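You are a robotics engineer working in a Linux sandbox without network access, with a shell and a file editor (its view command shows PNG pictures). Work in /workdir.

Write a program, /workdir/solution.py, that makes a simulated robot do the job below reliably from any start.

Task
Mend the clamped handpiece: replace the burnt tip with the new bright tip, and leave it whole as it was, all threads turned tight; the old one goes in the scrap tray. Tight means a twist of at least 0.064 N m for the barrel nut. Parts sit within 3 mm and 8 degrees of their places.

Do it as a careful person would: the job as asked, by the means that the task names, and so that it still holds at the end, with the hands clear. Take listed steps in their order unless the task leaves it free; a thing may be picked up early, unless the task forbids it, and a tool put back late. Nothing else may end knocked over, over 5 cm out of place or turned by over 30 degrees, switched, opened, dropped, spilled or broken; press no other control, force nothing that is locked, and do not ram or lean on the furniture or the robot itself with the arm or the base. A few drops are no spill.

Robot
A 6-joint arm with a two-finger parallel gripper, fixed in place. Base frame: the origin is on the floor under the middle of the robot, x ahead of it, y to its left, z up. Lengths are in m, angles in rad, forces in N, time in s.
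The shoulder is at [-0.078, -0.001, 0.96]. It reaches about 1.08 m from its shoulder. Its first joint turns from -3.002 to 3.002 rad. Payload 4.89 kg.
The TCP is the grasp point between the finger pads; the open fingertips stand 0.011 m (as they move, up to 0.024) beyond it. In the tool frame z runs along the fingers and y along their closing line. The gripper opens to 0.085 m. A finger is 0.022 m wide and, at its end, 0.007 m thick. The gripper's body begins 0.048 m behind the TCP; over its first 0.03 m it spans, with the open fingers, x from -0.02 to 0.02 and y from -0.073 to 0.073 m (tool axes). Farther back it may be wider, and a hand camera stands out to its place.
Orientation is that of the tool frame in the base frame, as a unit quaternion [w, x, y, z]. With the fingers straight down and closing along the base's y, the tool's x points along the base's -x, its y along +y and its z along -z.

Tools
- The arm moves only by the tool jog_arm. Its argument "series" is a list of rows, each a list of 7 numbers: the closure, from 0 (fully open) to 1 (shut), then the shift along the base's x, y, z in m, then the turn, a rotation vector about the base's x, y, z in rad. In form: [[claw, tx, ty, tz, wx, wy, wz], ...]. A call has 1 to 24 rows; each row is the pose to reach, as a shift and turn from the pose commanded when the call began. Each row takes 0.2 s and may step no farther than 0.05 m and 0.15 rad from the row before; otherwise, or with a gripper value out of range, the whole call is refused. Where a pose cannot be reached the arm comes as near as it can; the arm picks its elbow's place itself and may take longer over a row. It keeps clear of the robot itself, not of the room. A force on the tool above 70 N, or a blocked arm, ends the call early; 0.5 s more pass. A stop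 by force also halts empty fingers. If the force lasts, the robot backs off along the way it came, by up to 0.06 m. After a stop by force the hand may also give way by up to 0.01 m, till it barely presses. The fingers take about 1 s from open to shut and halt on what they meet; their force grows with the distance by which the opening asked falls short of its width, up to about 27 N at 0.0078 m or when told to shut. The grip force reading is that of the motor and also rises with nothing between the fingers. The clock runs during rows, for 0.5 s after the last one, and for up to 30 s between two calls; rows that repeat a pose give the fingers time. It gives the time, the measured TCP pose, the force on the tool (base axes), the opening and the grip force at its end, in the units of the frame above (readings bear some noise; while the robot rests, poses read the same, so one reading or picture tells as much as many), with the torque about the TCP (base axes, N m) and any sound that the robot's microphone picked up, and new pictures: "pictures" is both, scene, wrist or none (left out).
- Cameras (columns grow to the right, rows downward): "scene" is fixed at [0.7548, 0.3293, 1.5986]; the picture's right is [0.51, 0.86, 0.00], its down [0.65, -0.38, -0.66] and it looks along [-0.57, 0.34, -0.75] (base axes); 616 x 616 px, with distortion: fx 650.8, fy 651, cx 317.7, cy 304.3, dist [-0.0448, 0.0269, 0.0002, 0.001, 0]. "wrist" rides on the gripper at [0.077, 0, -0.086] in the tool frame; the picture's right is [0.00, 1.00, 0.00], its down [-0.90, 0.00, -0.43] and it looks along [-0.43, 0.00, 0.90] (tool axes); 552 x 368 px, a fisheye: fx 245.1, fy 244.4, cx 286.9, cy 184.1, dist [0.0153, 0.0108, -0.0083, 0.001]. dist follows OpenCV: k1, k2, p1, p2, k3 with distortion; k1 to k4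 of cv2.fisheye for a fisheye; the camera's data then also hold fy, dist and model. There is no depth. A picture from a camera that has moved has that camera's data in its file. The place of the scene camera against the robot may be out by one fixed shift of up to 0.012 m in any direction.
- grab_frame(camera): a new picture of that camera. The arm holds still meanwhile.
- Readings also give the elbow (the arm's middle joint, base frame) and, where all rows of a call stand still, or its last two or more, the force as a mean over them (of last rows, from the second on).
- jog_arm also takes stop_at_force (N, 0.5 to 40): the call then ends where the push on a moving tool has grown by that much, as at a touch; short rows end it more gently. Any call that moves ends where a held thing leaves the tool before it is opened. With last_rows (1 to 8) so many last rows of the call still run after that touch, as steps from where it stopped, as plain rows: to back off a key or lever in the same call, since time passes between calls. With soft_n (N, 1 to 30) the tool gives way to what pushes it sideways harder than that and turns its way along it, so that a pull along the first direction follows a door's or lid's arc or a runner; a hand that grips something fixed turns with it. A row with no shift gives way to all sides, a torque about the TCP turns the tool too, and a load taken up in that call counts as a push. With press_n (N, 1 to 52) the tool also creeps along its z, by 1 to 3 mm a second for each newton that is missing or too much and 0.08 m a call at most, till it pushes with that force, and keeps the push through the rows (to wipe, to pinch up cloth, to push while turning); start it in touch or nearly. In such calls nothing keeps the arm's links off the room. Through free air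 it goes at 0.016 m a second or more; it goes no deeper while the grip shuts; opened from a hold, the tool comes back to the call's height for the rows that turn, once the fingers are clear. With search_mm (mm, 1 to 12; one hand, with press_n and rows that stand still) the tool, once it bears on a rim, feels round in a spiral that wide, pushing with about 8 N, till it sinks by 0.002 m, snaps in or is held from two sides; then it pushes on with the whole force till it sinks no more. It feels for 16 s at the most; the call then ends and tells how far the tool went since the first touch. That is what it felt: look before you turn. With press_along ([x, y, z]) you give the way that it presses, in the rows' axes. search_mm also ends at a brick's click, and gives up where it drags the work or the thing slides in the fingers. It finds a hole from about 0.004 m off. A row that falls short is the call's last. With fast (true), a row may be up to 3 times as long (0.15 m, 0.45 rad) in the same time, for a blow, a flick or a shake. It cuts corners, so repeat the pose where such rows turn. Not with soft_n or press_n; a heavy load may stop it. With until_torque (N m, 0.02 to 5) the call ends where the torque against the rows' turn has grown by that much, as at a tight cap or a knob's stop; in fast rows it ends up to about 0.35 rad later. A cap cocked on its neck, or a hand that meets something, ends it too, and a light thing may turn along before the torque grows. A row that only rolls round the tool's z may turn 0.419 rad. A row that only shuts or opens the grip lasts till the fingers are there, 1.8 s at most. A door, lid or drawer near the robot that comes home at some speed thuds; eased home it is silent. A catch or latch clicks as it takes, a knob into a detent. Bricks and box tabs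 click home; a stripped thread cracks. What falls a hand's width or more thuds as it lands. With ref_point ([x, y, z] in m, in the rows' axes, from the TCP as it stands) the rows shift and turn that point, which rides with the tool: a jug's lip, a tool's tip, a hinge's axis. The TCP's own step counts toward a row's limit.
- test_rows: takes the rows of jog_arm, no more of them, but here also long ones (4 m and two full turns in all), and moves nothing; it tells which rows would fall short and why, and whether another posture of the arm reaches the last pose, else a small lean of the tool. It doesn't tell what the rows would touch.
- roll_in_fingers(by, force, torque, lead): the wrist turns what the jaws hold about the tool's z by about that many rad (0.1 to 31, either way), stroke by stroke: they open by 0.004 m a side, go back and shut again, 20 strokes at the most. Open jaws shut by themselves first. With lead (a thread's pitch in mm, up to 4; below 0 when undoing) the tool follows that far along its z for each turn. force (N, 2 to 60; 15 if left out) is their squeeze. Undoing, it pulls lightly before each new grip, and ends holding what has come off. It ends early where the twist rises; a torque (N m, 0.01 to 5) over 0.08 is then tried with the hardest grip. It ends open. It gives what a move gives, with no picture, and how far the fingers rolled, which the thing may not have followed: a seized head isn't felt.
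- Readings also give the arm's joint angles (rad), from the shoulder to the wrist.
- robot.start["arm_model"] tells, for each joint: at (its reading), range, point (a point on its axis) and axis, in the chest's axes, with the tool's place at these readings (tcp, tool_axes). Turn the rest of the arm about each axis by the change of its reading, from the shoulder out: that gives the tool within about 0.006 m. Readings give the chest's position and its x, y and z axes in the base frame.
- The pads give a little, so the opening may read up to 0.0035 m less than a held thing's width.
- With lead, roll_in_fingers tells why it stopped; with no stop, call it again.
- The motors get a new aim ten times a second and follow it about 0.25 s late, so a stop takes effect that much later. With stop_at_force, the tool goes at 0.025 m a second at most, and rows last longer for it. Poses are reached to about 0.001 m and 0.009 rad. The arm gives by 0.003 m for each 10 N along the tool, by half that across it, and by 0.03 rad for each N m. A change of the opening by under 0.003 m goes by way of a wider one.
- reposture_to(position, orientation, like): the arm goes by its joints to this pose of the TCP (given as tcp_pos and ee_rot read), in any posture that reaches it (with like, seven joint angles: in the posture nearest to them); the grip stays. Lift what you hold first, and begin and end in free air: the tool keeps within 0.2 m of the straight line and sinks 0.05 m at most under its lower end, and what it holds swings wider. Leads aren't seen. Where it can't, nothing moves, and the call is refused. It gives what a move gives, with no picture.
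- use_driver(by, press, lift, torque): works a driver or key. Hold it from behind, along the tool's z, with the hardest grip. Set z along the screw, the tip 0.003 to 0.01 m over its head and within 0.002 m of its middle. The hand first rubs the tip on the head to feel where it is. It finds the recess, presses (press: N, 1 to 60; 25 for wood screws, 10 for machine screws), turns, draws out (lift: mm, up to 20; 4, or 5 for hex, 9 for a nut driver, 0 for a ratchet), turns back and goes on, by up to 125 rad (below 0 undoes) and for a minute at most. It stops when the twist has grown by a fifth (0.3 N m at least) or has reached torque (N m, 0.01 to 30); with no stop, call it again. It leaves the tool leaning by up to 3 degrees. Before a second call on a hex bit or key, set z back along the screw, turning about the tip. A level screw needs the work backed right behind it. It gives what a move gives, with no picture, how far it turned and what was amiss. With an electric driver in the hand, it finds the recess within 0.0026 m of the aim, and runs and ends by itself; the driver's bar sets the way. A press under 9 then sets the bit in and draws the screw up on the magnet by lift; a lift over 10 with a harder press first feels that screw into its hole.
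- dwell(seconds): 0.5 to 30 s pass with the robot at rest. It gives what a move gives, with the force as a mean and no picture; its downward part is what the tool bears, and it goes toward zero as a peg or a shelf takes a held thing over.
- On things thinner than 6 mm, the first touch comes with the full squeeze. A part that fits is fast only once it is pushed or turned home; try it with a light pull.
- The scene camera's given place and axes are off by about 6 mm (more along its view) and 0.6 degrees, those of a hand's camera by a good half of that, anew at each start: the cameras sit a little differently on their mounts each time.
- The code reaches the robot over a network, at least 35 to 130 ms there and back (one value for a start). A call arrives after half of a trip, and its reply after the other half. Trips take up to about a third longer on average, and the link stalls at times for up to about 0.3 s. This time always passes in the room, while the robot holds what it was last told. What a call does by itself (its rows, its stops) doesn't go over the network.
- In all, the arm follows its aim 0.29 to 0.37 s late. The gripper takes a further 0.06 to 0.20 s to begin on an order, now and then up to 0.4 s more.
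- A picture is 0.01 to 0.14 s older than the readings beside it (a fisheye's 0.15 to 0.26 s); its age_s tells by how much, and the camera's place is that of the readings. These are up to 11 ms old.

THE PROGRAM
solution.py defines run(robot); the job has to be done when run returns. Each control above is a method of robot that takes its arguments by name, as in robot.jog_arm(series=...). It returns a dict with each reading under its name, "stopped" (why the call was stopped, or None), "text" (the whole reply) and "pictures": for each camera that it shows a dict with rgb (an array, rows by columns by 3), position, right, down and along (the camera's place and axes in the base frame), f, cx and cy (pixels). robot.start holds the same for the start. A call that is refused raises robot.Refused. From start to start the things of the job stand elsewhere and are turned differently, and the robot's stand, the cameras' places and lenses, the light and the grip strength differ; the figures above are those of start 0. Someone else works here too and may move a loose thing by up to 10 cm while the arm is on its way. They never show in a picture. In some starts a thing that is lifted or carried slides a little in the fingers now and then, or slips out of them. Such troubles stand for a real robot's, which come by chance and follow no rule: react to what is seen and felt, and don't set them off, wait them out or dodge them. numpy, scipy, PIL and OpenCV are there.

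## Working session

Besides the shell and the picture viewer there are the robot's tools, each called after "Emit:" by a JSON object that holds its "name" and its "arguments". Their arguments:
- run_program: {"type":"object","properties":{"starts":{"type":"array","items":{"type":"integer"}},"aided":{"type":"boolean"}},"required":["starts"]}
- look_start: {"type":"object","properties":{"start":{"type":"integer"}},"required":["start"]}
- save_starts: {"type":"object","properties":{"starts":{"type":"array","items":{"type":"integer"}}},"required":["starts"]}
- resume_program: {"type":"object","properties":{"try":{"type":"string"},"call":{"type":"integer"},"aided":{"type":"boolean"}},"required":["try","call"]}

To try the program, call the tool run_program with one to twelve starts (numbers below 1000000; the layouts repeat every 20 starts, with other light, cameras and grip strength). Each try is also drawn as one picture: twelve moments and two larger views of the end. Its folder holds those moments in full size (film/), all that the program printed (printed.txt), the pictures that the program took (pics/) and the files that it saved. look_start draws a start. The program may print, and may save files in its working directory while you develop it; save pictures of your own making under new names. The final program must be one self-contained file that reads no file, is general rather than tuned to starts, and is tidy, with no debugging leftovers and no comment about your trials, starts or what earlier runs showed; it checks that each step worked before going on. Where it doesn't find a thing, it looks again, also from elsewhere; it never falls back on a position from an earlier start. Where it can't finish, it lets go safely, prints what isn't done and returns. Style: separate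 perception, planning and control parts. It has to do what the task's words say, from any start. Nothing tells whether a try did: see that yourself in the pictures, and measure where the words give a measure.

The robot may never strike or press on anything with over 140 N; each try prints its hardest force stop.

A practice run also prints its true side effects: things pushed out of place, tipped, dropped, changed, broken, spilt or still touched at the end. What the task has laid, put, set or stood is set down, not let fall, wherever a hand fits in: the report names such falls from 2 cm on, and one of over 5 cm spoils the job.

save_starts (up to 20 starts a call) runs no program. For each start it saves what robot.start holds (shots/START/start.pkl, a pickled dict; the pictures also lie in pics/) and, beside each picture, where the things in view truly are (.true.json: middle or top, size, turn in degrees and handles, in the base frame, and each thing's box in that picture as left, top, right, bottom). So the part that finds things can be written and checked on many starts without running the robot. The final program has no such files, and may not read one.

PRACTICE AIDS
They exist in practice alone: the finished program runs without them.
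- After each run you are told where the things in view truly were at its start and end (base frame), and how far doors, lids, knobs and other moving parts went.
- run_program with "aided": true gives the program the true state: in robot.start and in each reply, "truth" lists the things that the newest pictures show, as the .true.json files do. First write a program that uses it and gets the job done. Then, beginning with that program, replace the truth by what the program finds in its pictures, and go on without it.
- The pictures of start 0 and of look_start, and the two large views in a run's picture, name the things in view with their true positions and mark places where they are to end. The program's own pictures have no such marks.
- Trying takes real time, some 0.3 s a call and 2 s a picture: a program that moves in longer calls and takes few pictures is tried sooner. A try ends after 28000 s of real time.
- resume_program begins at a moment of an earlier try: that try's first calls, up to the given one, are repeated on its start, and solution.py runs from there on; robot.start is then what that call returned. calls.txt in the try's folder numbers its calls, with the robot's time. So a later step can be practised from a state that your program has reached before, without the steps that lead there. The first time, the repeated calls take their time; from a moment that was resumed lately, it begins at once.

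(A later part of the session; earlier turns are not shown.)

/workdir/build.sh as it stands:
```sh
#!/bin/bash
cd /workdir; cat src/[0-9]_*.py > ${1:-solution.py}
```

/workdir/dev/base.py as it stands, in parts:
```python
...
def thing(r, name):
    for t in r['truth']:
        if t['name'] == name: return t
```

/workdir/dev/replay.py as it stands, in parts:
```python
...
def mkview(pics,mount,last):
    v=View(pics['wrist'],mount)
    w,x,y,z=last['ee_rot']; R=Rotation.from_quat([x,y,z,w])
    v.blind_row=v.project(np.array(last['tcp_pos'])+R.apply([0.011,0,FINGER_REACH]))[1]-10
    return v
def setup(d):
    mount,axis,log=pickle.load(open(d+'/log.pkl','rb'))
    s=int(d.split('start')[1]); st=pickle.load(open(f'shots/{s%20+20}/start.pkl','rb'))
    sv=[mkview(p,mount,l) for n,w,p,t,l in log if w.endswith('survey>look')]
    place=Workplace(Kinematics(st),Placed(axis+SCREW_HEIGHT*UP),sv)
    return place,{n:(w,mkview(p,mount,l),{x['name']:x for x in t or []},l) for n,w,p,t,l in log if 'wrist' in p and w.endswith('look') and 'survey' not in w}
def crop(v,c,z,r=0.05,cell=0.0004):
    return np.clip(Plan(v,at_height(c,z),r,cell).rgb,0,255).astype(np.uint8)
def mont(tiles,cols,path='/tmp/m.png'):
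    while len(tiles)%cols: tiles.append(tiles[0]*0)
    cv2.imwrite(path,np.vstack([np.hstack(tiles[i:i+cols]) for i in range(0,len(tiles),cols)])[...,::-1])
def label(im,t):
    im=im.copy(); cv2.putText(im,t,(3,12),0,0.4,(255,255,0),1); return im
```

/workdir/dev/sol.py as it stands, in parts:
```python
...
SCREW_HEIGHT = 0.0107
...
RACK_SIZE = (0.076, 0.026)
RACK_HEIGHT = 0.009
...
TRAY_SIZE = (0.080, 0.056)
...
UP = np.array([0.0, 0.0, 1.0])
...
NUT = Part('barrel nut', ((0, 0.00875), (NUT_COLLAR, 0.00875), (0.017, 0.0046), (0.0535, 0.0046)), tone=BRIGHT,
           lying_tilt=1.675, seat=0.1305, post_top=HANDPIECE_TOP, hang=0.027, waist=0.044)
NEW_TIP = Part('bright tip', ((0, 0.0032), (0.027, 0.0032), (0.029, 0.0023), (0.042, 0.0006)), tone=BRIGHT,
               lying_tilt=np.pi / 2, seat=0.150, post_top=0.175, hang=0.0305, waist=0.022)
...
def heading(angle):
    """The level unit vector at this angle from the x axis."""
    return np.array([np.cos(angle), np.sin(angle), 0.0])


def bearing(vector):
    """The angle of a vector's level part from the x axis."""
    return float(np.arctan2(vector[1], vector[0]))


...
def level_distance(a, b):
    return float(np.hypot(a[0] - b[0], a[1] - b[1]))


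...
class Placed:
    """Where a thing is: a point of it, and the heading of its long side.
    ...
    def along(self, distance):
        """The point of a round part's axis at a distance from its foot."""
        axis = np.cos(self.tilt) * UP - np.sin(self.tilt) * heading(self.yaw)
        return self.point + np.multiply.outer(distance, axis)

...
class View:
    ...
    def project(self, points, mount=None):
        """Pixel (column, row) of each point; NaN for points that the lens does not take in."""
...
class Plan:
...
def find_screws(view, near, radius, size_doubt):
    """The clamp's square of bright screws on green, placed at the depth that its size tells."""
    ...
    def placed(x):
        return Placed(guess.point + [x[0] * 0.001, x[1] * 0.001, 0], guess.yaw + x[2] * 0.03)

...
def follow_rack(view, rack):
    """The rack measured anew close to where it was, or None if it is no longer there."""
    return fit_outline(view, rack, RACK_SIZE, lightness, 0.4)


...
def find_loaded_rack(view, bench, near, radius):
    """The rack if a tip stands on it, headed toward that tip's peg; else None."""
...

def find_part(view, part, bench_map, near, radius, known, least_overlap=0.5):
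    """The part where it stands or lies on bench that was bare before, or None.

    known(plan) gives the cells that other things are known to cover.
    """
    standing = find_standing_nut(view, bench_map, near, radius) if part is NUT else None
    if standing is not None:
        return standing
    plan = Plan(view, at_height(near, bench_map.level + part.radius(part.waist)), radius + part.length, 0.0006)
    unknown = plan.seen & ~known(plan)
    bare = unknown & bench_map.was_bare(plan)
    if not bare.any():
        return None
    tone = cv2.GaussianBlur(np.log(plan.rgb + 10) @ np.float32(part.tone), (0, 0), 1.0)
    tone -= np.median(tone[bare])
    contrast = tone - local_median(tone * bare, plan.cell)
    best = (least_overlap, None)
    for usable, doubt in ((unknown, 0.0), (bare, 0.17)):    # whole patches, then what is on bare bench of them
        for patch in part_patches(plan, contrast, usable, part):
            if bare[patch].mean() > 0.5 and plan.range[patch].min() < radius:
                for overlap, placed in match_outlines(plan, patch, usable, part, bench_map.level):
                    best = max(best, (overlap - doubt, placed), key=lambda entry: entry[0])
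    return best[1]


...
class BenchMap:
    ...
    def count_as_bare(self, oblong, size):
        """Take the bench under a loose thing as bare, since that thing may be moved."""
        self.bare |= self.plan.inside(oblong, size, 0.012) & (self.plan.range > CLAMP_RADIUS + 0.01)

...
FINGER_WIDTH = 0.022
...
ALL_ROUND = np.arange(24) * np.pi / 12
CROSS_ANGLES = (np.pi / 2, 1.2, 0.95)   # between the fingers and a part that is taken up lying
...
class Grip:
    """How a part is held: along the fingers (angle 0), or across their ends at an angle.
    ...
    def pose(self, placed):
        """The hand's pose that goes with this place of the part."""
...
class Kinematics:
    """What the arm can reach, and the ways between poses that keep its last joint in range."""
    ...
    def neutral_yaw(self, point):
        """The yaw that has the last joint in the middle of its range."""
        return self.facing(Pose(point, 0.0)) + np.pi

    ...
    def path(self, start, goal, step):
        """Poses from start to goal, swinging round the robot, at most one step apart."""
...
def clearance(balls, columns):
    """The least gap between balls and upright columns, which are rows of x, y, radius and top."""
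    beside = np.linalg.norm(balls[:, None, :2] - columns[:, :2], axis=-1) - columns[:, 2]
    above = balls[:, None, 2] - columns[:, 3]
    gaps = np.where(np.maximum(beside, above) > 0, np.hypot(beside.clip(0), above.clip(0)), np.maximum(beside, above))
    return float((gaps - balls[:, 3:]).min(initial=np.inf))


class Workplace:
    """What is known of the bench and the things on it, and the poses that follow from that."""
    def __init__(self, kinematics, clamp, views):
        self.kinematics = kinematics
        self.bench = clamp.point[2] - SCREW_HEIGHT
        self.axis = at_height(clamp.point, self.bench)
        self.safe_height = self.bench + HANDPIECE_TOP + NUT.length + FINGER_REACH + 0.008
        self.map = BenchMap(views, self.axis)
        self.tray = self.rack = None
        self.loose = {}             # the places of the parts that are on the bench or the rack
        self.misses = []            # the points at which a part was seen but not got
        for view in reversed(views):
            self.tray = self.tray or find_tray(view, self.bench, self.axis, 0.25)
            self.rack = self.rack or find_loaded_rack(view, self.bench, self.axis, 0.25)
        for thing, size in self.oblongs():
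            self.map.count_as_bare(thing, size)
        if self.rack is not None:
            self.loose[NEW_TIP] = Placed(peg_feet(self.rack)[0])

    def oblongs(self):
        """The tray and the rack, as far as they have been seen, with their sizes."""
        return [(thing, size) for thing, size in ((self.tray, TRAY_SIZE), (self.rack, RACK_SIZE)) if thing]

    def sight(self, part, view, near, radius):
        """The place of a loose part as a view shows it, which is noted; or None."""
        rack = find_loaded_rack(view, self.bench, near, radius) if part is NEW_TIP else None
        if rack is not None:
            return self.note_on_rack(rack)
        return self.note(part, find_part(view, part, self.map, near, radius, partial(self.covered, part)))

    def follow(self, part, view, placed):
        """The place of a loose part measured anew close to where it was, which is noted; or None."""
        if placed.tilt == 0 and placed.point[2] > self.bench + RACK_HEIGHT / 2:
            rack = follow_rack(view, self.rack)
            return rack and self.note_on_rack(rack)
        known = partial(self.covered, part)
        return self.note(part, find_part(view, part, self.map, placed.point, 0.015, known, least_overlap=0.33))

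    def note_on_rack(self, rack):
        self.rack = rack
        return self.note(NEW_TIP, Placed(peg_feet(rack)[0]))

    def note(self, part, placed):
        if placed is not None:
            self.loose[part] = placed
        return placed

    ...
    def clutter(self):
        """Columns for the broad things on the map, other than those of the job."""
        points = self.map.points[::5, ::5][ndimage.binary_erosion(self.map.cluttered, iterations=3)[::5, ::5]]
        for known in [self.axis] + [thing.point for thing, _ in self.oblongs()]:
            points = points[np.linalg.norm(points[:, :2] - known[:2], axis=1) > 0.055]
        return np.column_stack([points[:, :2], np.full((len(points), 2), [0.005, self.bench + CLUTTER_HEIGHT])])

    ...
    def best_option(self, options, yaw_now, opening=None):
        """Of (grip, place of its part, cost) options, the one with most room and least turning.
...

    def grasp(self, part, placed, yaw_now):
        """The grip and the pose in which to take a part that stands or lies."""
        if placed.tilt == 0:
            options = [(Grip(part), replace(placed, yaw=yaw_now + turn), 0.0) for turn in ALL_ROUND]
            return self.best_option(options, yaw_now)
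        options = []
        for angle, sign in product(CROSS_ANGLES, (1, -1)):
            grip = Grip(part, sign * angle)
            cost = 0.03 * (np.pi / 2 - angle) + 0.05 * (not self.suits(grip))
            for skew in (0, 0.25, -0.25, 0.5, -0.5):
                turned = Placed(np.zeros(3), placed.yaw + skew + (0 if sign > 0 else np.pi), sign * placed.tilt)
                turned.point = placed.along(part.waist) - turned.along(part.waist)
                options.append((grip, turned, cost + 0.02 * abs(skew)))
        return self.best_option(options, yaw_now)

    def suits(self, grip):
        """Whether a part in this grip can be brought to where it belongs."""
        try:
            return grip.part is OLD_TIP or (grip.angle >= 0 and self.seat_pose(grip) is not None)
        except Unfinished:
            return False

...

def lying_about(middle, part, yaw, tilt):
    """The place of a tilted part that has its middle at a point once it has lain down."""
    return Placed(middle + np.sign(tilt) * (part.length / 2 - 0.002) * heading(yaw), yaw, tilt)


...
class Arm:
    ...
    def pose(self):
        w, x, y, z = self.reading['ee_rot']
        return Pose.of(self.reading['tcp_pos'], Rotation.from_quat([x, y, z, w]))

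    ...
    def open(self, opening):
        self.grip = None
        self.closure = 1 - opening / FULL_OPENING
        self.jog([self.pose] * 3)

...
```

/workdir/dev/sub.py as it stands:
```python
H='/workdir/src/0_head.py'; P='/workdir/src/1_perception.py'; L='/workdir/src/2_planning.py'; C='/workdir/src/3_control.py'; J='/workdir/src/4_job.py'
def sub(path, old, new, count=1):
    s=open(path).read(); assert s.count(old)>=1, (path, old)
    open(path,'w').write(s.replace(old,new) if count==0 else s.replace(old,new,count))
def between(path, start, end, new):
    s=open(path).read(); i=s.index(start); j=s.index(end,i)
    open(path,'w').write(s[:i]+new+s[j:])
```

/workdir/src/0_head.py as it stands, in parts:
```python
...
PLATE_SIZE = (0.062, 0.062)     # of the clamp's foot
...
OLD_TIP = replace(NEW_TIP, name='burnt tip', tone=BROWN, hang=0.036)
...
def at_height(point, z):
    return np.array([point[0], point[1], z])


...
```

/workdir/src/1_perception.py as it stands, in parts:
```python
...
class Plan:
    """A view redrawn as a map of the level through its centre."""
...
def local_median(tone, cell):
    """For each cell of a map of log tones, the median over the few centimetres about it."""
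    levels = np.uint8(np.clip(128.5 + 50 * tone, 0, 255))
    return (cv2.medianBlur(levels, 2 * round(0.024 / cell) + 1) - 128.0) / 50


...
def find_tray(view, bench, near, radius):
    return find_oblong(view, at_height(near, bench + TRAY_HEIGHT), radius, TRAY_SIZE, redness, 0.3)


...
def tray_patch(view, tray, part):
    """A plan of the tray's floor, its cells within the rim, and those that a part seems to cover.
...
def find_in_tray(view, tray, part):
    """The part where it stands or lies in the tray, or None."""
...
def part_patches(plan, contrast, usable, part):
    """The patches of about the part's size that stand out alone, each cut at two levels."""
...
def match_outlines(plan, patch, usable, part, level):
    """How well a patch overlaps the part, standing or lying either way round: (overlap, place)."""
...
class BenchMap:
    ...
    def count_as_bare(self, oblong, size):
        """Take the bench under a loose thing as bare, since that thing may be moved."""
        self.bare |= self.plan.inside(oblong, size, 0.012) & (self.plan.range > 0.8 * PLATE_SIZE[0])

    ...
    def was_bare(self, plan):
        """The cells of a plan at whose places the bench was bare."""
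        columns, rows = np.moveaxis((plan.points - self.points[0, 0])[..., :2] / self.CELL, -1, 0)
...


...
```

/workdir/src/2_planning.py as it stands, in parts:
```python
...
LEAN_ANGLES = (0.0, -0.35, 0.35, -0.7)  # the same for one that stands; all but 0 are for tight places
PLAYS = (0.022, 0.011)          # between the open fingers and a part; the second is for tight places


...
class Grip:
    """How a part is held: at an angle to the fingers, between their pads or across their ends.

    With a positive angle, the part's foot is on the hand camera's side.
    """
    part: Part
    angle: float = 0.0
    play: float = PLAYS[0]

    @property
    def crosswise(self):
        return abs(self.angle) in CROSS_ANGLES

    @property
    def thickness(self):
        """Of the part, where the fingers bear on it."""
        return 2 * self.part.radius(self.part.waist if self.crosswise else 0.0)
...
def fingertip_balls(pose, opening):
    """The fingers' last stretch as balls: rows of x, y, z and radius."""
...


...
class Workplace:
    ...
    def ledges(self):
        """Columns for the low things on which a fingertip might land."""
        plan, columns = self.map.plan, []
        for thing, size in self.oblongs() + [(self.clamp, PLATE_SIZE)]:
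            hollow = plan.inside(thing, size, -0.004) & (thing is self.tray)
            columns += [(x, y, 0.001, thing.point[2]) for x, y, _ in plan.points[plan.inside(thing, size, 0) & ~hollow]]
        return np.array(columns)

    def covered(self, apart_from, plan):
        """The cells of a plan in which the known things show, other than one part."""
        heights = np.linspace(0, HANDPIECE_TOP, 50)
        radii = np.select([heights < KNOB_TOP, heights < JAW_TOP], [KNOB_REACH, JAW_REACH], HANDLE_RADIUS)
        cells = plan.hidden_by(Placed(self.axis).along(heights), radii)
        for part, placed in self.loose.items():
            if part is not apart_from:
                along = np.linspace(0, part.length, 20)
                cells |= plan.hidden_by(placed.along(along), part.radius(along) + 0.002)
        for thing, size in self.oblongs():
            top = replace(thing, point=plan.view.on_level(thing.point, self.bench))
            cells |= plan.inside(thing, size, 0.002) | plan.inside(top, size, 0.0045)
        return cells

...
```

```bash
cd /workdir; cat > /tmp/e2.py <<'E'
import sys; sys.path.insert(0,'/workdir/dev')
from sub import *
sub(L,'''PLAYS = (0.022, 0.011)          # between the open fingers and a part; the second is for tight places
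''','''TIGHT_PLAY = 0.012              # between the open fingers and a part, where room is short
''')
sub(L,'    play: float = PLAYS[0]\n','    play: float = 0.022\n')
sub(L,'return abs(self.angle) in CROSS_ANGLES','return abs(self.angle) >= min(CROSS_ANGLES)')
between(L,'    def sight(self','    def note_on_rack','''    def sight(self, part, view, near, radius):
        """The place of a loose part as a view shows it, which is noted; or None."""
        rack = find_loaded_rack(view, self.bench, near, radius) if part is NEW_TIP else None
        return self.note_on_rack(rack) if rack else self.sight_off_rack(part, view, near, radius, 0.5)

    def follow(self, part, view, placed):
        """The place of a loose part measured anew close to where it was, which is noted; or None."""
        if placed.tilt == 0 and placed.point[2] > self.bench + RACK_HEIGHT - 0.001:
            rack = follow_rack(view, self.rack)
            return rack and self.note_on_rack(rack)
        return self.sight_off_rack(part, view, placed.point, 0.015, 0.33)

    def sight_off_rack(self, part, view, near, radius, least_overlap):
        on_bench = find_part(view, part, self.map, near, radius, partial(self.covered, part), least_overlap)
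        return self.note(part, on_bench or self.tray and find_in_tray(view, self.tray, part))

''')
sub(P,'known, least_overlap=0.5):','known, least_overlap):')
between(L,'    def grasp(self','    def suits(self','''    def grasp(self, part, placed, yaw_now):
        """The grip and the pose in which to take a part that stands or lies."""
        holds = self.lying_holds(part, placed) if placed.tilt else standing_holds(part, placed, yaw_now)
        ledges, options = self.ledges(), []
        for grip, held, cost in holds:
            gap = clearance(fingertip_balls(grip.pose(held), grip.opening), ledges)
            options.append((grip, held, cost + 20 * max(0.002 - gap, 0)))
        return self.best_option(options, yaw_now)

    def lying_holds(self, part, placed):
        """The ways to take a lying part: (grip, place to which the fingers turn it, cost)."""
        for angle, sign in product(CROSS_ANGLES, (1, -1)):
            cost = 0.03 * (np.pi / 2 - angle) + 0.05 * (not self.suits(Grip(part, sign * angle)))
            for skew in (0, 0.25, -0.25, 0.5, -0.5):
                turned = Placed(np.zeros(3), placed.yaw + skew + (0 if sign > 0 else np.pi), sign * placed.tilt)
                turned.point = placed.along(part.waist) - turned.along(part.waist)
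                yield Grip(part, sign * angle, TIGHT_PLAY + FINGER_WIDTH * abs(skew)), turned, cost + 0.02 * abs(skew)

''')
sub(L,'''def lying_about(''','''def standing_holds(part, placed, yaw_now):
    """The ways to take a standing part: (grip, its place headed for that grip, cost)."""
    for angle, turn in product(LEAN_ANGLES, ALL_ROUND):
        grip, cost = (Grip(part, angle, TIGHT_PLAY), 0.035 + 0.02 * abs(angle)) if angle else (Grip(part), 0.0)
        yield grip, replace(placed, yaw=yaw_now + turn), cost


def lying_about(''')
E
python /tmp/e2.py; ./build.sh dev/sol.py; cat > dev/t_near.py <<'E'
from replay import *
np.set_printoptions(precision=3)
for d in ('runs/034_start20','runs/034_start21','runs/034_start28','runs/034_start39'):
    place,views=setup(d)
    mount,axis,log=pickle.load(open(d+'/log.pkl','rb'))
    sv=[mkview(p,mount,l) for n,w,p,t,l in log if w.endswith('survey>look')]
    place.clamp=Placed(axis+SCREW_HEIGHT*UP,find_screws(sv[2],axis+SCREW_HEIGHT*UP,0.02,0.05).yaw)
    ny=place.kinematics.neutral_yaw(place.axis)
    print(d,'reach',round(level_distance(axis,place.kinematics.base),2))
    for part in (NUT,NEW_TIP):
      for dist in (0.042,0.05,0.06,0.07,0.085):
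        row=''; t0=time.time()
        for a in np.arange(12)*np.pi/6:
            pl=Placed(place.axis+dist*heading(ny+a))
            try:
                g,p=place.grasp(part,pl,ny)
                gap=clearance(fingertip_balls(p,g.opening),place.ledges())
                row+=f'{g.angle:6.2f}{"!" if gap<0 else " "}'
            except Unfinished: row+='  ---- '
        print(part.name[:6],dist,row,round((time.time()-t0)/12,1))
E
python dev/t_near.py
```

```text
runs/034_start20 reach 0.76
barrel 0.042   0.35!  ----   0.35!  ----  -0.70   0.35!  ----   ----  -0.70  -0.70  -0.70  -0.70  1.0
barrel 0.05   0.35   0.35!  0.35! -0.70   0.35   0.35!  0.35   0.35!  0.35   0.35   0.35   0.35  1.0
barrel 0.06   0.00   0.00   0.35   0.00   0.00   0.00   0.00   0.00   0.00   0.00   0.00   0.35  1.0
barrel 0.07   0.00  -0.70   0.00!  0.35   0.00   0.00   0.00   0.00   0.00   0.00   0.00   0.00  1.0
barrel 0.085   0.00   0.00   0.00!  0.00   0.00   0.00   0.00   0.00   0.00   0.00   0.00   0.00  1.0
bright 0.042   0.35   ----   0.35  -0.70  -0.70   0.35   ----   ----  -0.70   0.35  -0.70  -0.70  1.0
bright 0.05   0.35  -0.70   0.35   0.35   0.35   0.35   0.35   0.35   0.35   0.35   0.35   0.35  1.0
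bright 0.06   0.00   0.00  -0.70   0.00   0.00   0.00   0.00   0.00   0.00   0.00   0.00   0.00  0.9
bright 0.07   0.00   0.00  -0.70   0.00   0.00   0.00   0.00   0.00   0.00   0.00   0.00   0.00  0.9
bright 0.085   0.00   0.00  -0.70   0.00   0.00   0.00   0.00   0.00   0.00   0.00   0.00   0.00  0.9
runs/034_start21 reach 0.54
barrel 0.042   0.35!  ----  -0.70   ----  -0.70  -0.70  -0.70  -0.70  -0.70  -0.70  -0.70  -0.70  1.0
barrel 0.05   0.35  -0.70   0.35  -0.70   0.35  -0.70  -0.70  -0.70   0.35   0.35   0.35   0.35  1.0
barrel 0.06   0.00   0.00   0.35   0.00   0.00   0.00   0.00   0.00   0.00   0.00   0.00   0.35  1.1
barrel 0.07   0.00   0.00   0.35   0.00   0.00   0.00   0.00   0.00   0.00   0.00   0.00   0.00  1.1
barrel 0.085   0.00   0.00   0.00   0.00   0.00   0.00   0.00   0.00   0.00   0.00   0.00   0.00  1.1
bright 0.042   0.35   0.35  -0.70   0.35  -0.70  -0.70  -0.70  -0.70  -0.70   0.35  -0.70  -0.70  1.0
bright 0.05   0.35   0.35   0.35   0.35   0.35  -0.70  -0.70  -0.70   0.35   0.35   0.35   0.35  1.0
bright 0.06   0.00   0.00   0.00   0.00   0.00   0.00   0.00   0.00   0.00   0.00   0.00   0.00  1.1
bright 0.07   0.00   0.00  -0.70   0.00   0.00   0.00   0.00   0.00   0.00   0.00   0.00   0.00  1.1
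bright 0.085   0.00   0.00   0.00!  0.00   0.00   0.00   0.00   0.00   0.00   0.00   0.00   0.00  1.3
runs/034_start28 reach 0.61
barrel 0.042   0.35! -0.70  -0.70  -0.70  -0.70  -0.70  -0.70  -0.70  -0.70  -0.70  -0.70  -0.70  1.1
barrel 0.05   0.35   0.35   0.35   0.35   0.35  -0.70  -0.70   0.35   0.35   0.35   0.35   0.35  1.1
barrel 0.06   0.00   0.00   0.00   0.00   0.00   0.00   0.00   0.00   0.00   0.00   0.00   0.35  1.1
barrel 0.07   0.00   0.00   0.00   0.00   0.00   0.00   0.00   0.00   0.00   0.00   0.00   0.00  1.1
barrel 0.085   0.00   0.00   0.00   0.00   0.00   0.00   0.00   0.00   0.00   0.00   0.00   0.00  1.1
bright 0.042   0.35   0.35  -0.70   0.35   0.35  -0.70  -0.70   0.35  -0.70   0.35   0.35  -0.70  1.0
bright 0.05   0.35   0.35   0.35   0.35   0.35   0.35  -0.70   0.35   0.35   0.35   0.35   0.35  1.0
bright 0.06   0.00   0.00   0.00   0.00   0.00   0.00   0.00   0.00   0.00   0.00   0.00   0.00  1.0
bright 0.07   0.00   0.00   0.00   0.00   0.00   0.00   0.00   0.00   0.00   0.00   0.00   0.00  1.1
bright 0.085   0.00   0.00   0.00   0.00   0.00   0.00   0.00   0.00   0.00   0.00   0.00   0.00  1.1
runs/034_start39 reach 0.7
barrel 0.042   0.35! -0.70  -0.70  -0.70  -0.70   0.35!  ----   0.35  -0.70  -0.70  -0.70  -0.70  1.0
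barrel 0.05   0.35   0.35   0.35  -0.70   0.35  -0.70  -0.70   0.35   0.35   0.35   0.35   0.35  1.0
barrel 0.06   0.00   0.00   0.00  -0.70   0.00   0.00   0.00   0.00   0.00   0.00   0.00   0.35  1.0
barrel 0.07   0.00   0.00   0.00   0.00   0.00   0.00   0.00   0.00   0.00   0.00   0.00   0.00  1.0
barrel 0.085   0.00   0.00   0.00   0.00   0.00   0.00   0.00   0.00   0.00   0.00   0.00   0.00  1.2
bright 0.042   0.35   0.35  -0.70   0.35  -0.70   0.35   ----   0.35  -0.70   0.35   0.35  -0.70  1.1
bright 0.05   0.35   0.35   0.35   0.35   0.35   0.35   0.35   0.35   0.35   0.35   0.35   0.35  1.1
bright 0.06   0.00   0.00   0.00  -0.70   0.00   0.00   0.00   0.00   0.00   0.00   0.00   0.00  1.0
bright 0.07   0.00   0.00   0.00   0.00   0.00   0.00   0.00   0.00   0.00   0.00   0.00   0.00  1.0
bright 0.085   0.00   0.00   0.00   0.00!  0.00   0.00   0.00   0.00   0.00   0.00   0.00   0.00  1.0
```

```bash
cd /workdir; cat dev/t_fall3.py; cat dev/t_tray4.py | head -30
```

```text
import sys; sys.path.insert(0,'dev')
from replay import *
import sol
from multiprocessing import Pool
rec=[]
_mo=sol.match_outlines
def mo(*a):
    r=list(_mo(*a)); rec.extend(r); return r
sol.match_outlines=mo
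def work(d):
    place,L=setup(d); out=[]; last={}
    for n,(w,v,T,l) in L.items():
        if 'lay_in_tray>look' in w: continue
        last.update(T)
        near=at_height(v.position,place.bench)
        for part in (NUT,NEW_TIP,OLD_TIP):
            place.loose={q:Placed(np.array(last[q.name]['centre'])-q.length/2*UP) for q in (NUT,NEW_TIP,OLD_TIP) if q.name in last and last[q.name]['centre'][2]<0.8 and last[q.name]['tilt']<10}
            t=T.get(part.name); on=bool(t and t['foot_top_z'][0]<0.763 and t['centre'][2]>0.7)
            if l['gripper_width']<0.0185 and abs(l['gripper_width']-0.014)>0.001: continue
            if part is NUT and on and t['tilt']<10 and n%3: continue
            if not on and n%2: continue
            rec.clear()
            f=find_part(v,part,place.map,near,0.25,partial(place.covered,part))
            sc=max([r[0] for r in rec],default=0)
            if on:
                c=np.array(t['centre']); vis=v.project(c)[1]<v.blind_row-12; dist=level_distance(c,near)
                if f is None: kind='MISS' if vis and dist<0.15 else 'hid'; e=None
                else:
                    e=(f.along(part.length/2)-c)*1000; kind='ok' if np.linalg.norm(e)<3.5 and (f.tilt==0)==(t['tilt']<10) else 'BAD' if np.linalg.norm(e)<30 else 'FALSE'
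                out.append((kind,d,n,part.name,t['tilt'],round(dist,2),round(sc,2),e,c if kind!='FALSE' else f.point,f and f.tilt))
            elif f is not None: out.append(('FALSE',d,n,part.name,None,0,round(sc,2),None,f.point,f.tilt))
            else: out.append(('neg',d,n,part.name,None,0,round(sc,2),None,None,None))
    tiles=[label(crop(L[o[2]][1],o[8],0.763,0.04,0.0005),f'{o[0][0]} {d[6:8]} {d[-2:]} {o[2]} {o[3][:3]} {o[6]}') for o in out if o[0] in('MISS','BAD','FALSE')]
    return out,tiles
if __name__=='__main__':
    with Pool(2) as p: R=p.map(work,sys.argv[1:])
    out=[o for r in R for o in r[0]]; tiles=[t for r in R for t in r[1]]
    pickle.dump(out,open('/tmp/fall.pkl','wb'))
    for name in ('barrel nut','bright tip','burnt tip'):
        for lying in (0,1):
            O=[o for o in out if o[3]==name and o[4] is not None and (o[4]>10)==lying]
            ok=[o for o in O if o[0]=='ok']
            print(name,'lying' if lying else 'standing',{k:sum(o[0]==k for o in O) for k in ('ok','MISS','BAD','FALSE','hid')}, ok and (np.percentile([o[6] for o in ok],[0,10,50])*100, np.percentile([np.linalg.norm(o[7]) for o in ok],[50,90,100])))
        O=[o for o in out if o[3]==name and o[4] is None]; print('   absent',len(O),'false',sum(o[0]=='FALSE' for o in O),np.sort([o[6] for o in O])[-8:]*100)
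    if tiles: mont(tiles[:64],8)
    print(len(tiles))
import sys; sys.path.insert(0,'dev')
from replay import *
from multiprocessing import Pool
def work(d):
    mount,axis,log=pickle.load(open(d+'/log.pkl','rb'))
    out=[]
    if axis is None: return out
    for n,where,pics,truth,last in log:
        if 'wrist' not in pics or not where.endswith('look_over>look') or not truth: continue
        v=mkview(pics,mount,last)
        T={t['name']:t for t in truth}
        if 'scrap' in T and level_distance(T['scrap']['top'],v.position)<0.2:
            c=np.array(T['scrap']['top']); tray=find_tray(v,axis[2],c,0.03)
            if tray is None: continue
            has='burnt tip' in T and level_distance(T['burnt tip']['centre'],c)<0.04 and T['burnt tip']['centre'][2]<0.785 and T['burnt tip']['foot_top_z'][0]>0.762
            plan=Plan(v,tray.point,TRAY_SIZE[0]*0.65,0.0005)
            inside=plan.inside(tray,TRAY_SIZE,-0.003)&plan.seen
            out.append((d,n,has,level_distance(c,v.position),plan.rgb.astype(np.uint8),inside,last['gripper_width']))
    return out
if __name__=='__main__':
    with Pool(2) as p: R=p.map(work,sorted(glob.glob('runs/02[1235]_start*')))
    R=[o for r in R for o in r]; pickle.dump(R,open('/tmp/tray.pkl','wb')); print(len(R),sum(o[2] for o in R))
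```

```bash
cd /workdir; sed -i 's/partial(place.covered,part))$/partial(place.covered,part),0.5)/' dev/t_fall3.py; cat > dev/t_tray5.py <<'E'
import sys; sys.path.insert(0,'dev')
from replay import *
from multiprocessing import Pool
def work(d):
    try: mount,axis,log=pickle.load(open(d+'/log.pkl','rb'))
    except Exception: return []
    out=[]
    if axis is None: return out
    for n,where,pics,truth,last in log:
        if 'wrist' not in pics or not where.endswith('look') or not truth or 'survey' in where: continue
        v=mkview(pics,mount,last)
        T={t['name']:t for t in truth}
        if 'scrap' in T and level_distance(T['scrap']['top'],v.position)<0.16:
            c=np.array(T['scrap']['top']); tray=find_tray(v,axis[2],c,0.02)
            if tray is None: continue
            for part in (OLD_TIP,NEW_TIP,NUT):
                t=T.get(part.name)
                has=bool(t and level_distance(t['centre'],c)<0.04 and t['centre'][2]<0.795 and 0.762<t['foot_top_z'][0]<0.766)
                plan,inside,patch=tray_patch(v,tray,part)
                f=find_in_tray(v,tray,part)
                e=None if not(has and f) else np.linalg.norm(f.along(part.length/2)-t['centre'])*1000
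                out.append((d,n,part.name,has,t and t['tilt'],level_distance(c,v.position),patch.sum()*0.25,f is not None,e,where[-22:],last['gripper_width']))
    return out
if __name__=='__main__':
    with Pool(2) as p: R=p.map(work,sorted(glob.glob('runs/02[1235]_start*')+glob.glob('runs/03[24]_start*')))
    R=[o for r in R for o in r]; pickle.dump(R,open('/tmp/tray.pkl','wb'))
    for name in ('burnt tip','bright tip','barrel nut'):
        for has in (0,1):
            for up in ((0,1) if has else (0,)):
                O=[o for o in R if o[2]==name and o[3]==has and (not has or (o[4]<10)==up)]
                if O: print(name,'has',has,'standing',up,len(O),'area',np.percentile([o[6] for o in O],[0,1,5,50,95,99,100]),'found',sum(o[7] for o in O),'err',np.percentile([o[8] for o in O if o[8] is not None] or [0],[50,90,97,100]))
E
time python dev/t_tray5.py
```

```text
burnt tip has 0 standing 0 450 area [  0.    0.    0.    0.   12.7 217.2 228.5] found 17 err [0. 0. 0. 0.]
burnt tip has 1 standing 0 209 area [112.  122.  134.1 168.8 223.5 233.7 241. ] found 209 err [ 2.2 10.5 12.4 22. ]
burnt tip has 1 standing 1 9 area [11.2 12.4 17.2 30.  66.5 68.3 68.8] found 4 err [2.8 2.9 2.9 2.9]
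bright tip has 0 standing 0 668 area [0. 0. 0. 0. 0. 0. 0.] found 0 err [0. 0. 0. 0.]
barrel nut has 0 standing 0 668 area [0. 0. 0. 0. 0. 0. 0.] found 0 err [0. 0. 0. 0.]
real	1m25.517s
user	2m20.722s
sys	0m14.539s
```

```bash
cd /workdir; python - <<'E'
import pickle
R=pickle.load(open('/tmp/tray.pkl','rb'))
for o in R:
    if o[2]=='burnt tip' and not o[3] and (o[6]>15 or o[7]): print(o[0][5:],o[1],o[4],round(o[5],2),o[6],o[7],o[9],o[10])
E
time python dev/t_fall3.py runs/034_*
```

```text
025_start22 191 90 0.09 22.5 False p_old_tip>pick_up>look 0.0288
025_start22 411 90 0.02 17.25 False w_tip>fit>pick_up>look 0.0279
025_start22 420 90 0.04 26.5 False w_tip>fit>pick_up>look 0.0279
025_start22 429 90 0.03 32.25 False w_tip>fit>pick_up>look 0.0279
025_start25 152 90 0.06 147.75 True d_tip>lay_in_tray>look 0.0057
025_start26 159 90 0.07 144.0 True d_tip>lay_in_tray>look 0.0062
025_start37 156 90 0.09 51.75 False d_tip>lay_in_tray>look 0.0064
034_start21 128 90 0.07 130.75 True d_tip>lay_in_tray>look 0.006
034_start39 73 117 0.03 200.5 True s_about>look_over>look 0.014
034_start39 76 117 0.13 181.25 True s_about>look_over>look 0.014
034_start39 107 117 0.12 221.75 True s_about>look_over>look 0.028
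034_start39 110 117 0.09 177.5 True >locate>look_over>look 0.028
034_start39 115 117 0.07 224.5 True t>pick_up>take_up>look 0.028
034_start39 151 117 0.07 224.0 True s_about>look_over>look 0.0284
034_start39 154 117 0.07 209.75 True s_about>look_over>look 0.0284
034_start39 157 117 0.07 209.75 True s_about>look_over>look 0.0284
034_start39 160 117 0.07 201.75 True s_about>look_over>look 0.0284
034_start39 167 117 0.08 189.5 True s_about>look_over>look 0.0284
034_start39 170 117 0.06 212.5 True s_about>look_over>look 0.0284
034_start39 173 117 0.12 228.5 True s_about>look_over>look 0.0284
034_start39 183 117 0.02 200.25 True s_about>look_over>look 0.0284
034_start39 186 117 0.11 226.25 True s_about>look_over>look 0.0284
barrel nut standing {'ok': 41, 'MISS': 0, 'BAD': 1, 'FALSE': 0, 'hid': 11} (array([0., 0., 0.]), array([0.8, 1.2, 2.2]))
barrel nut lying {'ok': 36, 'MISS': 4, 'BAD': 4, 'FALSE': 0, 'hid': 5} (array([79., 81., 84.]), array([1.4, 2.4, 2.6]))
   absent 0 false 0 []
bright tip standing {'ok': 18, 'MISS': 14, 'BAD': 4, 'FALSE': 1, 'hid': 3} (array([55. , 58.4, 72. ]), array([2.1, 2.8, 3.3]))
bright tip lying {'ok': 23, 'MISS': 0, 'BAD': 0, 'FALSE': 0, 'hid': 0} (array([84. , 85.2, 88. ]), array([0.9, 1.5, 2.2]))
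   absent 79 false 6 [61. 62. 63. 63. 74. 81. 82. 85.]
burnt tip standing {'ok': 30, 'MISS': 1, 'BAD': 0, 'FALSE': 0, 'hid': 2} (array([56. , 72.2, 87.5]), array([0.5, 0.9, 1.3]))
burnt tip lying {'ok': 26, 'MISS': 28, 'BAD': 5, 'FALSE': 4, 'hid': 9} (array([53. , 65.5, 76. ]), array([1.7, 2.7, 3.2]))
   absent 56 false 1 [ 0.  0.  0.  0.  0. 16. 35. 69.]
73
real	3m31.537s
user	6m7.630s
sys	0m39.059s
```

View /tmp/m.png

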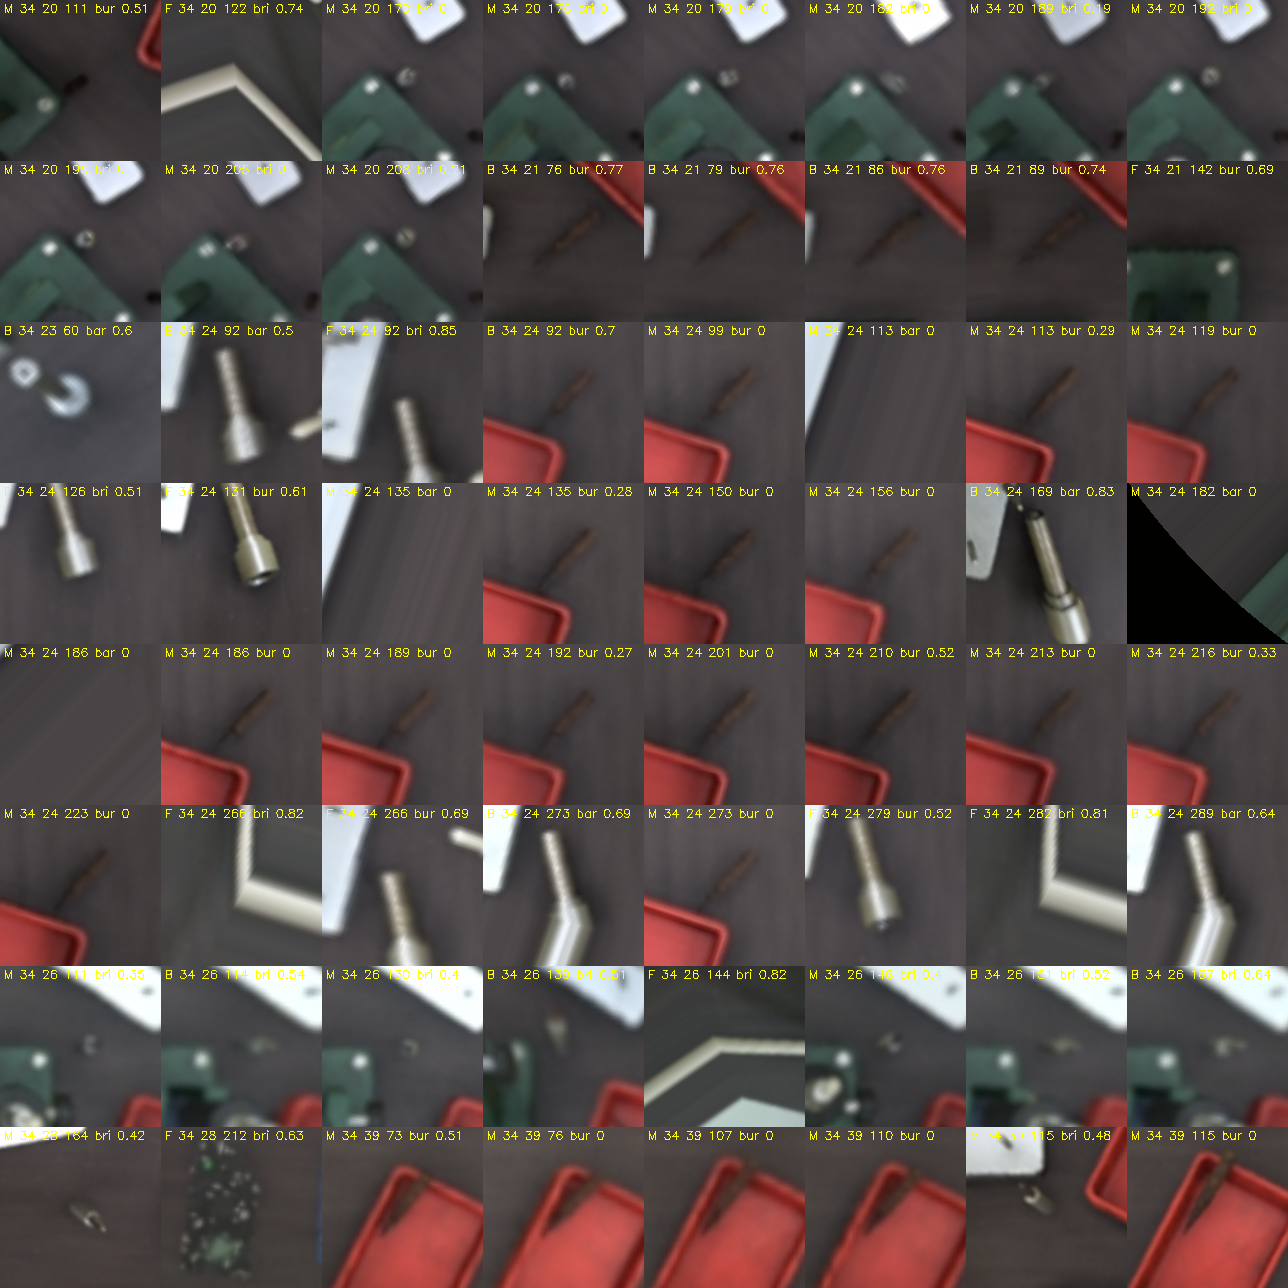

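```bash
cd /workdir; cat > dev/t_x.py <<'E'
from replay import *
np.set_printoptions(precision=3)
tiles=[]
for d,part,ns in (('runs/034_start24',OLD_TIP,(135,150,186,213)),('runs/034_start20',NEW_TIP,(170,179,182,189)),('runs/034_start26',NEW_TIP,(111,114,136,148))):
  place,views=setup(d)
  for n in ns:
    w,v,t,l=views[n]; c=np.array(t[part.name]['centre'])
    if n==135: print(place.tray, t['scrap'])
    plan=Plan(v,at_height(c,place.bench+0.0032),0.045,0.0006)
    unknown=plan.seen&~place.covered(part,plan); bare=unknown&place.map.was_bare(plan)
    tone=cv2.GaussianBlur(np.log(plan.rgb+10)@np.float32(part.tone),(0,0),1.0); tone-=np.median(tone[bare])
    contrast=tone-local_median(tone*bare,plan.cell)
    im=np.uint8(np.clip(100+200*contrast,0,255))[...,None].repeat(3,-1)
    im[~unknown]//=np.uint8([1,3,3]); im[unknown&~bare]//=np.uint8([2,2,1])
    labels,_=ndimage.label(unknown&(contrast>0.2))
    l=labels[75-8:75+8,75-8:75+8]
    if (l>0).any():
        l=np.bincount(l[l>0]).argmax(); patch=labels==l
        s=np.percentile(contrast[patch],80); gap=cv2.distanceTransform(np.uint8(~patch),cv2.DIST_L2,3)*plan.cell
        print(n,'area %.0f strength %.2f alone %.2f bare %.2f'%(patch.sum()*0.36,s,np.mean(np.abs(contrast[(gap>0.002)&(gap<0.005)])<0.5*s),bare[patch].mean()),[[float(round(o,2)) for o,_ in match_outlines(plan,p,unknown,part,place.bench)] for p in part_patches(plan,contrast,unknown,part)][:4])
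    tiles.append(label(cv2.resize(im,None,fx=2,fy=2),str(n)))
mont(tiles,4)
E
python dev/t_x.py
```

```text
Placed(point=array([ 0.386, -0.649,  0.776]), yaw=np.float64(0.3161705017869411), tilt=0.0) {'name': 'scrap', 'top': [0.385, -0.649, 0.764], 'size': [0.05, 0.074], 'yaw': 108.0}
135 area 351 strength 0.64 alone 0.75 bare 0.99 [[0.22, 0.51, 0.53], [0.2, 0.47, 0.47]]
150 area 378 strength 0.65 alone 0.75 bare 0.99 [[0.16, 0.45, 0.46], [0.13, 0.4, 0.42]]
186 area 337 strength 0.68 alone 0.76 bare 0.99 [[0.24, 0.64, 0.76], [0.22, 0.59, 0.65]]
213 area 334 strength 0.63 alone 0.76 bare 1.00 [[0.38, 0.55, 0.61], [0.32, 0.53, 0.56]]
170 area 61 strength 0.64 alone 0.68 bare 1.00 [[0.86, 0.2, 0.2], [0.53, 0.31, 0.31]]
179 area 60 strength 0.62 alone 0.68 bare 0.99 [[0.83, 0.18, 0.18], [0.56, 0.29, 0.28]]
182 area 66 strength 0.41 alone 0.63 bare 1.00 [[0.69, 0.21, 0.21], [0.63, 0.29, 0.3]]
189 area 21 strength 0.43 alone 0.61 bare 0.91 [[0.65, 0.21, 0.21], [0.77, 0.28, 0.27], [0.73, 0.63, 0.52], [0.81, 0.78, 0.6]]
111 area 42 strength 0.40 alone 0.88 bare 1.00 [[0.38, 0.17, 0.17], [0.38, 0.17, 0.17], [0.52, 0.12, 0.13], [0.54, 0.16, 0.16]]
114 area 72 strength 0.42 alone 0.99 bare 1.00 [[0.55, 0.27, 0.27], [0.55, 0.27, 0.27]]
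136 area 91 strength 0.49 alone 1.00 bare 1.00 [[0.63, 0.34, 0.36], [0.63, 0.34, 0.36]]
148 area 50 strength 0.44 alone 0.95 bare 1.00 [[0.42, 0.2, 0.2], [0.42, 0.2, 0.2]]
```

View /tmp/m.png

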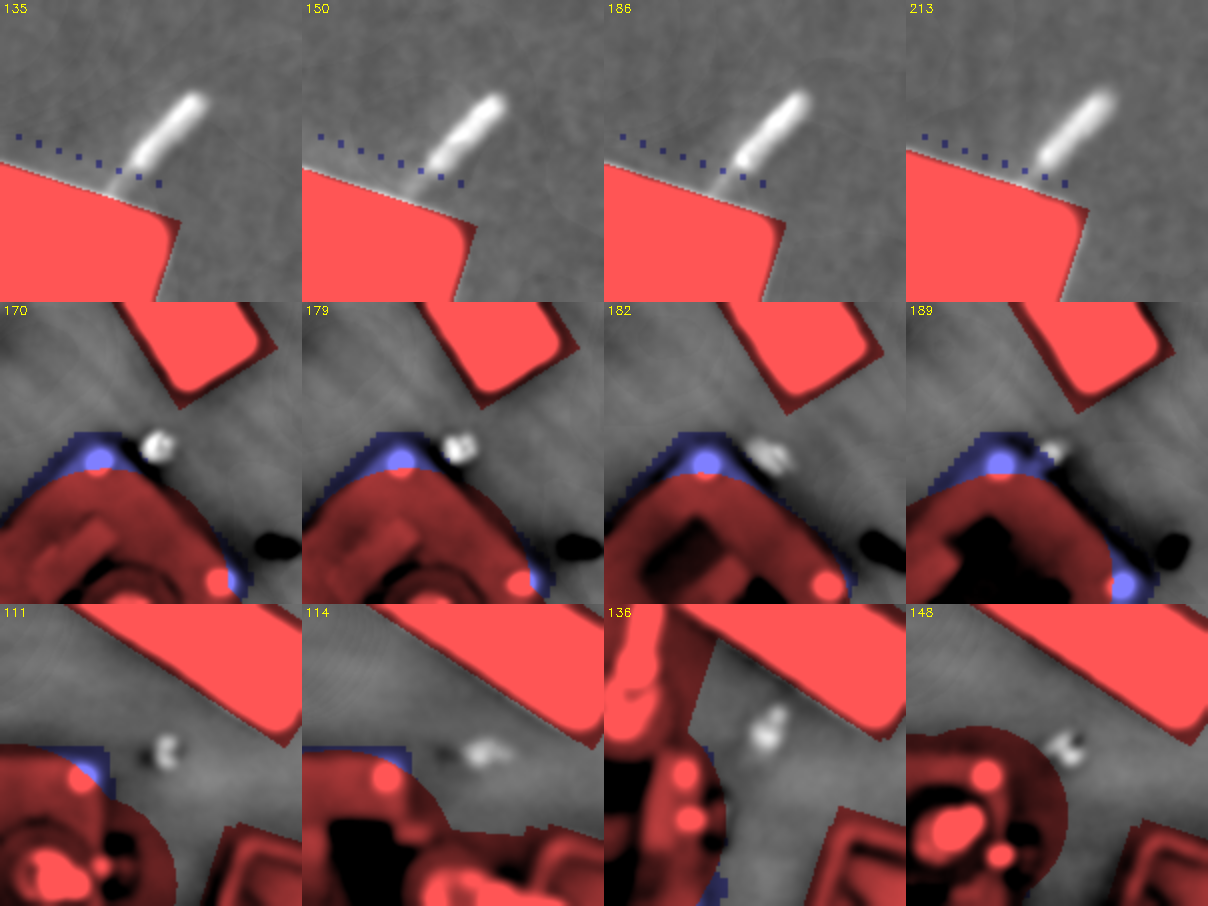

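```bash
cd /workdir; cat > /tmp/e3.py <<'E'
import sys; sys.path.insert(0,'/workdir/dev')
from sub import *
sub(L,'''        """The tray and the rack, as far as they have been seen, with their sizes."""
        return [(thing, size) for thing, size in ((self.tray, TRAY_SIZE), (self.rack, RACK_SIZE)) if thing]
''','''        """The clamp's plate, the tray and the rack, as far as they have been seen, with their sizes."""
        things = (self.clamp, PLATE_SIZE), (self.tray, TRAY_SIZE), (self.rack, RACK_SIZE)
        return [(thing, size) for thing, size in things if thing]
''')
sub(L,'for thing, size in self.oblongs() + [(self.clamp, PLATE_SIZE)]:','for thing, size in self.oblongs():')
sub(L,'''        for known in [self.axis] + [thing.point for thing, _ in self.oblongs()]:
            points = points[np.linalg.norm(points[:, :2] - known[:2], axis=1) > 0.055]
''','''        for thing, _ in self.oblongs():
            points = points[np.linalg.norm(points[:, :2] - thing.point[:2], axis=1) > 0.055]
''')
sub(L,'plan.inside(top, size, 0.0045)','plan.inside(top, size, 0.007 if thing is self.tray else 0.003)')
sub(L,'''        for thing, size in self.oblongs():
            self.map.count_as_bare(thing, size)
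''','''        for thing, size in self.oblongs():
            if thing is not self.clamp:
                self.map.count_as_bare(thing, size)
''')
sub(P,' & (self.plan.range > 0.8 * PLATE_SIZE[0])','')
sub(P,'contrast = tone - local_median(tone * bare, plan.cell)','contrast = (tone - local_median(tone * bare, plan.cell)) * unknown')
sub('/workdir/dev/replay.py',"    place=Workplace(Kinematics(st),Placed(axis+SCREW_HEIGHT*UP),sv)","    yaw=next(s.yaw for s in (find_screws(v,axis+SCREW_HEIGHT*UP,0.01,0.02) for v in sv) if s)\n    place=Workplace(Kinematics(st),Placed(axis+SCREW_HEIGHT*UP,yaw),sv)")
E
python /tmp/e3.py; ./build.sh dev/sol.py; cat > dev/t_stand.py <<'E'
import sys; sys.path.insert(0,'dev')
from replay import *
from multiprocessing import Pool
def work(d):
    mount,axis,log=pickle.load(open(d+'/log.pkl','rb'))
    if not any(t['name']=='bright tip' and t['tilt']<10 and t['foot_top_z'][0]<0.762 for l in log for t in l[3] or []): return []
    place,L=setup(d); out=[]
    for n,(w,v,T,l) in L.items():
        t=T.get('bright tip')
        if not(t and t['tilt']<10 and t['foot_top_z'][0]<0.762): continue
        c=np.array(t['centre']); place.loose={}
        if not v.project(c)[1]<v.blind_row-8: continue
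        f=find_part(v,NEW_TIP,place.map,at_height(c,place.bench),0.015,partial(place.covered,NEW_TIP),0.33)
        u=heading(bearing(c-v.position)); tan=level_distance(c,v.position)/(v.position[2]-c[2])
        out.append((d[5:],n,w[-14:],round(tan,2),round(v.position[2]-c[2],2),f and (round(f.tilt,1),round(float((f.along(0.021)-c)@u*1000),1),round(float(np.cross(u,f.along(0.021)-c)[2]*1000),1)),label(np.clip(1.5*crop(v,c,0.763,0.025,0.0004).astype(float),0,255).astype(np.uint8),f'{d[-2:]} {n} {tan:.2f}')))
    return out
if __name__=='__main__':
    with Pool(2) as p: R=p.map(work,sorted(glob.glob('runs/02[1235]_start*')+glob.glob('runs/03[234]_start*')))
    R=sorted([o for r in R for o in r],key=lambda o:o[3])
    print(' | '.join(f'{o[0][-2:]} {o[3]} h{o[4]} {o[5] and tuple(float(x) for x in o[5])}' for o in R))
    mont([o[6] for o in R][::max(1,len(R)//40)][:50],10)
E
time python dev/t_stand.py
```

```text
20 0.07 h0.34 (0.0, -0.5, -1.1) | 26 0.07 h0.35 (0.0, 0.7, -2.4) | 28 0.07 h0.34 (0.0, 0.3, 0.0) | 39 0.07 h0.35 (0.0, 0.5, 0.2) | 24 0.08 h0.33 (0.0, -0.0, -0.1) | 24 0.08 h0.33 (0.0, 0.2, -0.7) | 24 0.08 h0.37 (0.0, -0.8, -0.6) | 31 0.08 h0.33 (0.0, 0.1, 0.8) | 31 0.08 h0.33 (0.0, -0.1, 0.8) | 20 0.08 h0.38 (0.0, 2.0, -0.1) | 20 0.08 h0.38 (0.0, 2.0, 0.2) | 20 0.11 h0.34 (0.0, 1.3, -0.8) | 20 0.11 h0.34 (0.0, 1.5, 0.0) | 26 0.11 h0.39 (0.0, 0.7, 1.1) | 26 0.11 h0.39 (0.0, -0.2, 1.3) | 31 0.12 h0.37 (0.0, 1.3, -0.8) | 20 0.12 h0.34 (0.0, 1.0, -0.2) | 26 0.12 h0.35 (0.0, 1.9, 0.9) | 26 0.12 h0.35 None | 20 0.19 h0.38 None | 20 0.19 h0.38 None | 26 0.2 h0.39 (0.0, 2.5, -1.1) | 26 0.2 h0.39 (0.0, 3.3, -0.6) | 26 0.2 h0.39 (0.0, 2.5, -0.7) | 39 0.21 h0.35 (0.0, -0.5, -0.6) | 26 0.22 h0.35 (0.0, 1.7, 0.6) | 26 0.23 h0.35 (0.0, 2.7, 0.3) | 20 0.24 h0.38 (0.0, 2.1, -1.7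) | 26 0.24 h0.35 (0.0, -0.1, 0.5) | 20 0.25 h0.38 None | 20 0.25 h0.38 (0.0, 0.4, -1.3) | 24 0.28 h0.37 (0.0, 0.6, 0.7) | 31 0.29 h0.37 (0.0, 0.1, -0.3) | 24 0.3 h0.33 (0.0, 2.3, -0.3) | 31 0.3 h0.37 (0.0, 0.5, -0.8) | 24 0.32 h0.37 (0.0, 0.4, -0.4) | 31 0.32 h0.33 (0.0, 3.0, -1.8) | 28 0.32 h0.34 (0.0, -0.4, -0.4) | 20 0.38 h0.38 (0.0, 1.2, -1.5) | 20 0.38 h0.38 (0.0, -1.1, -1.9) | 39 0.38 h0.2 (0.0, 0.3, -0.6) | 26 0.39 h0.39 (0.0, 4.3, 0.2) | 26 0.39 h0.39 None | 26 0.39 h0.39 (0.0, 2.7, 0.7) | 26 0.39 h0.39 (0.0, 3.8, -0.3) | 26 0.39 h0.39 (0.0, 2.1, 0.6) | 26 0.39 h0.39 (0.0, 4.5, 0.6) | 28 0.39 h0.2 (0.0, -0.5, 1.7) | 26 0.4 h0.39 (0.0, 3.2, 0.6) | 26 0.4 h0.39 (0.0, 2.4, 0.4) | 24 0.44 h0.17 (0.0, -2.2, 0.6) | 31 0.44 h0.17 (0.0, 2.6, -0.4) | 24 0.49 h0.37 None | 31 0.49 h0.37 (0.0, 0.5, -2.0)
real	0m8.135s
user	0m9.394s
sys	0m3.294s
```

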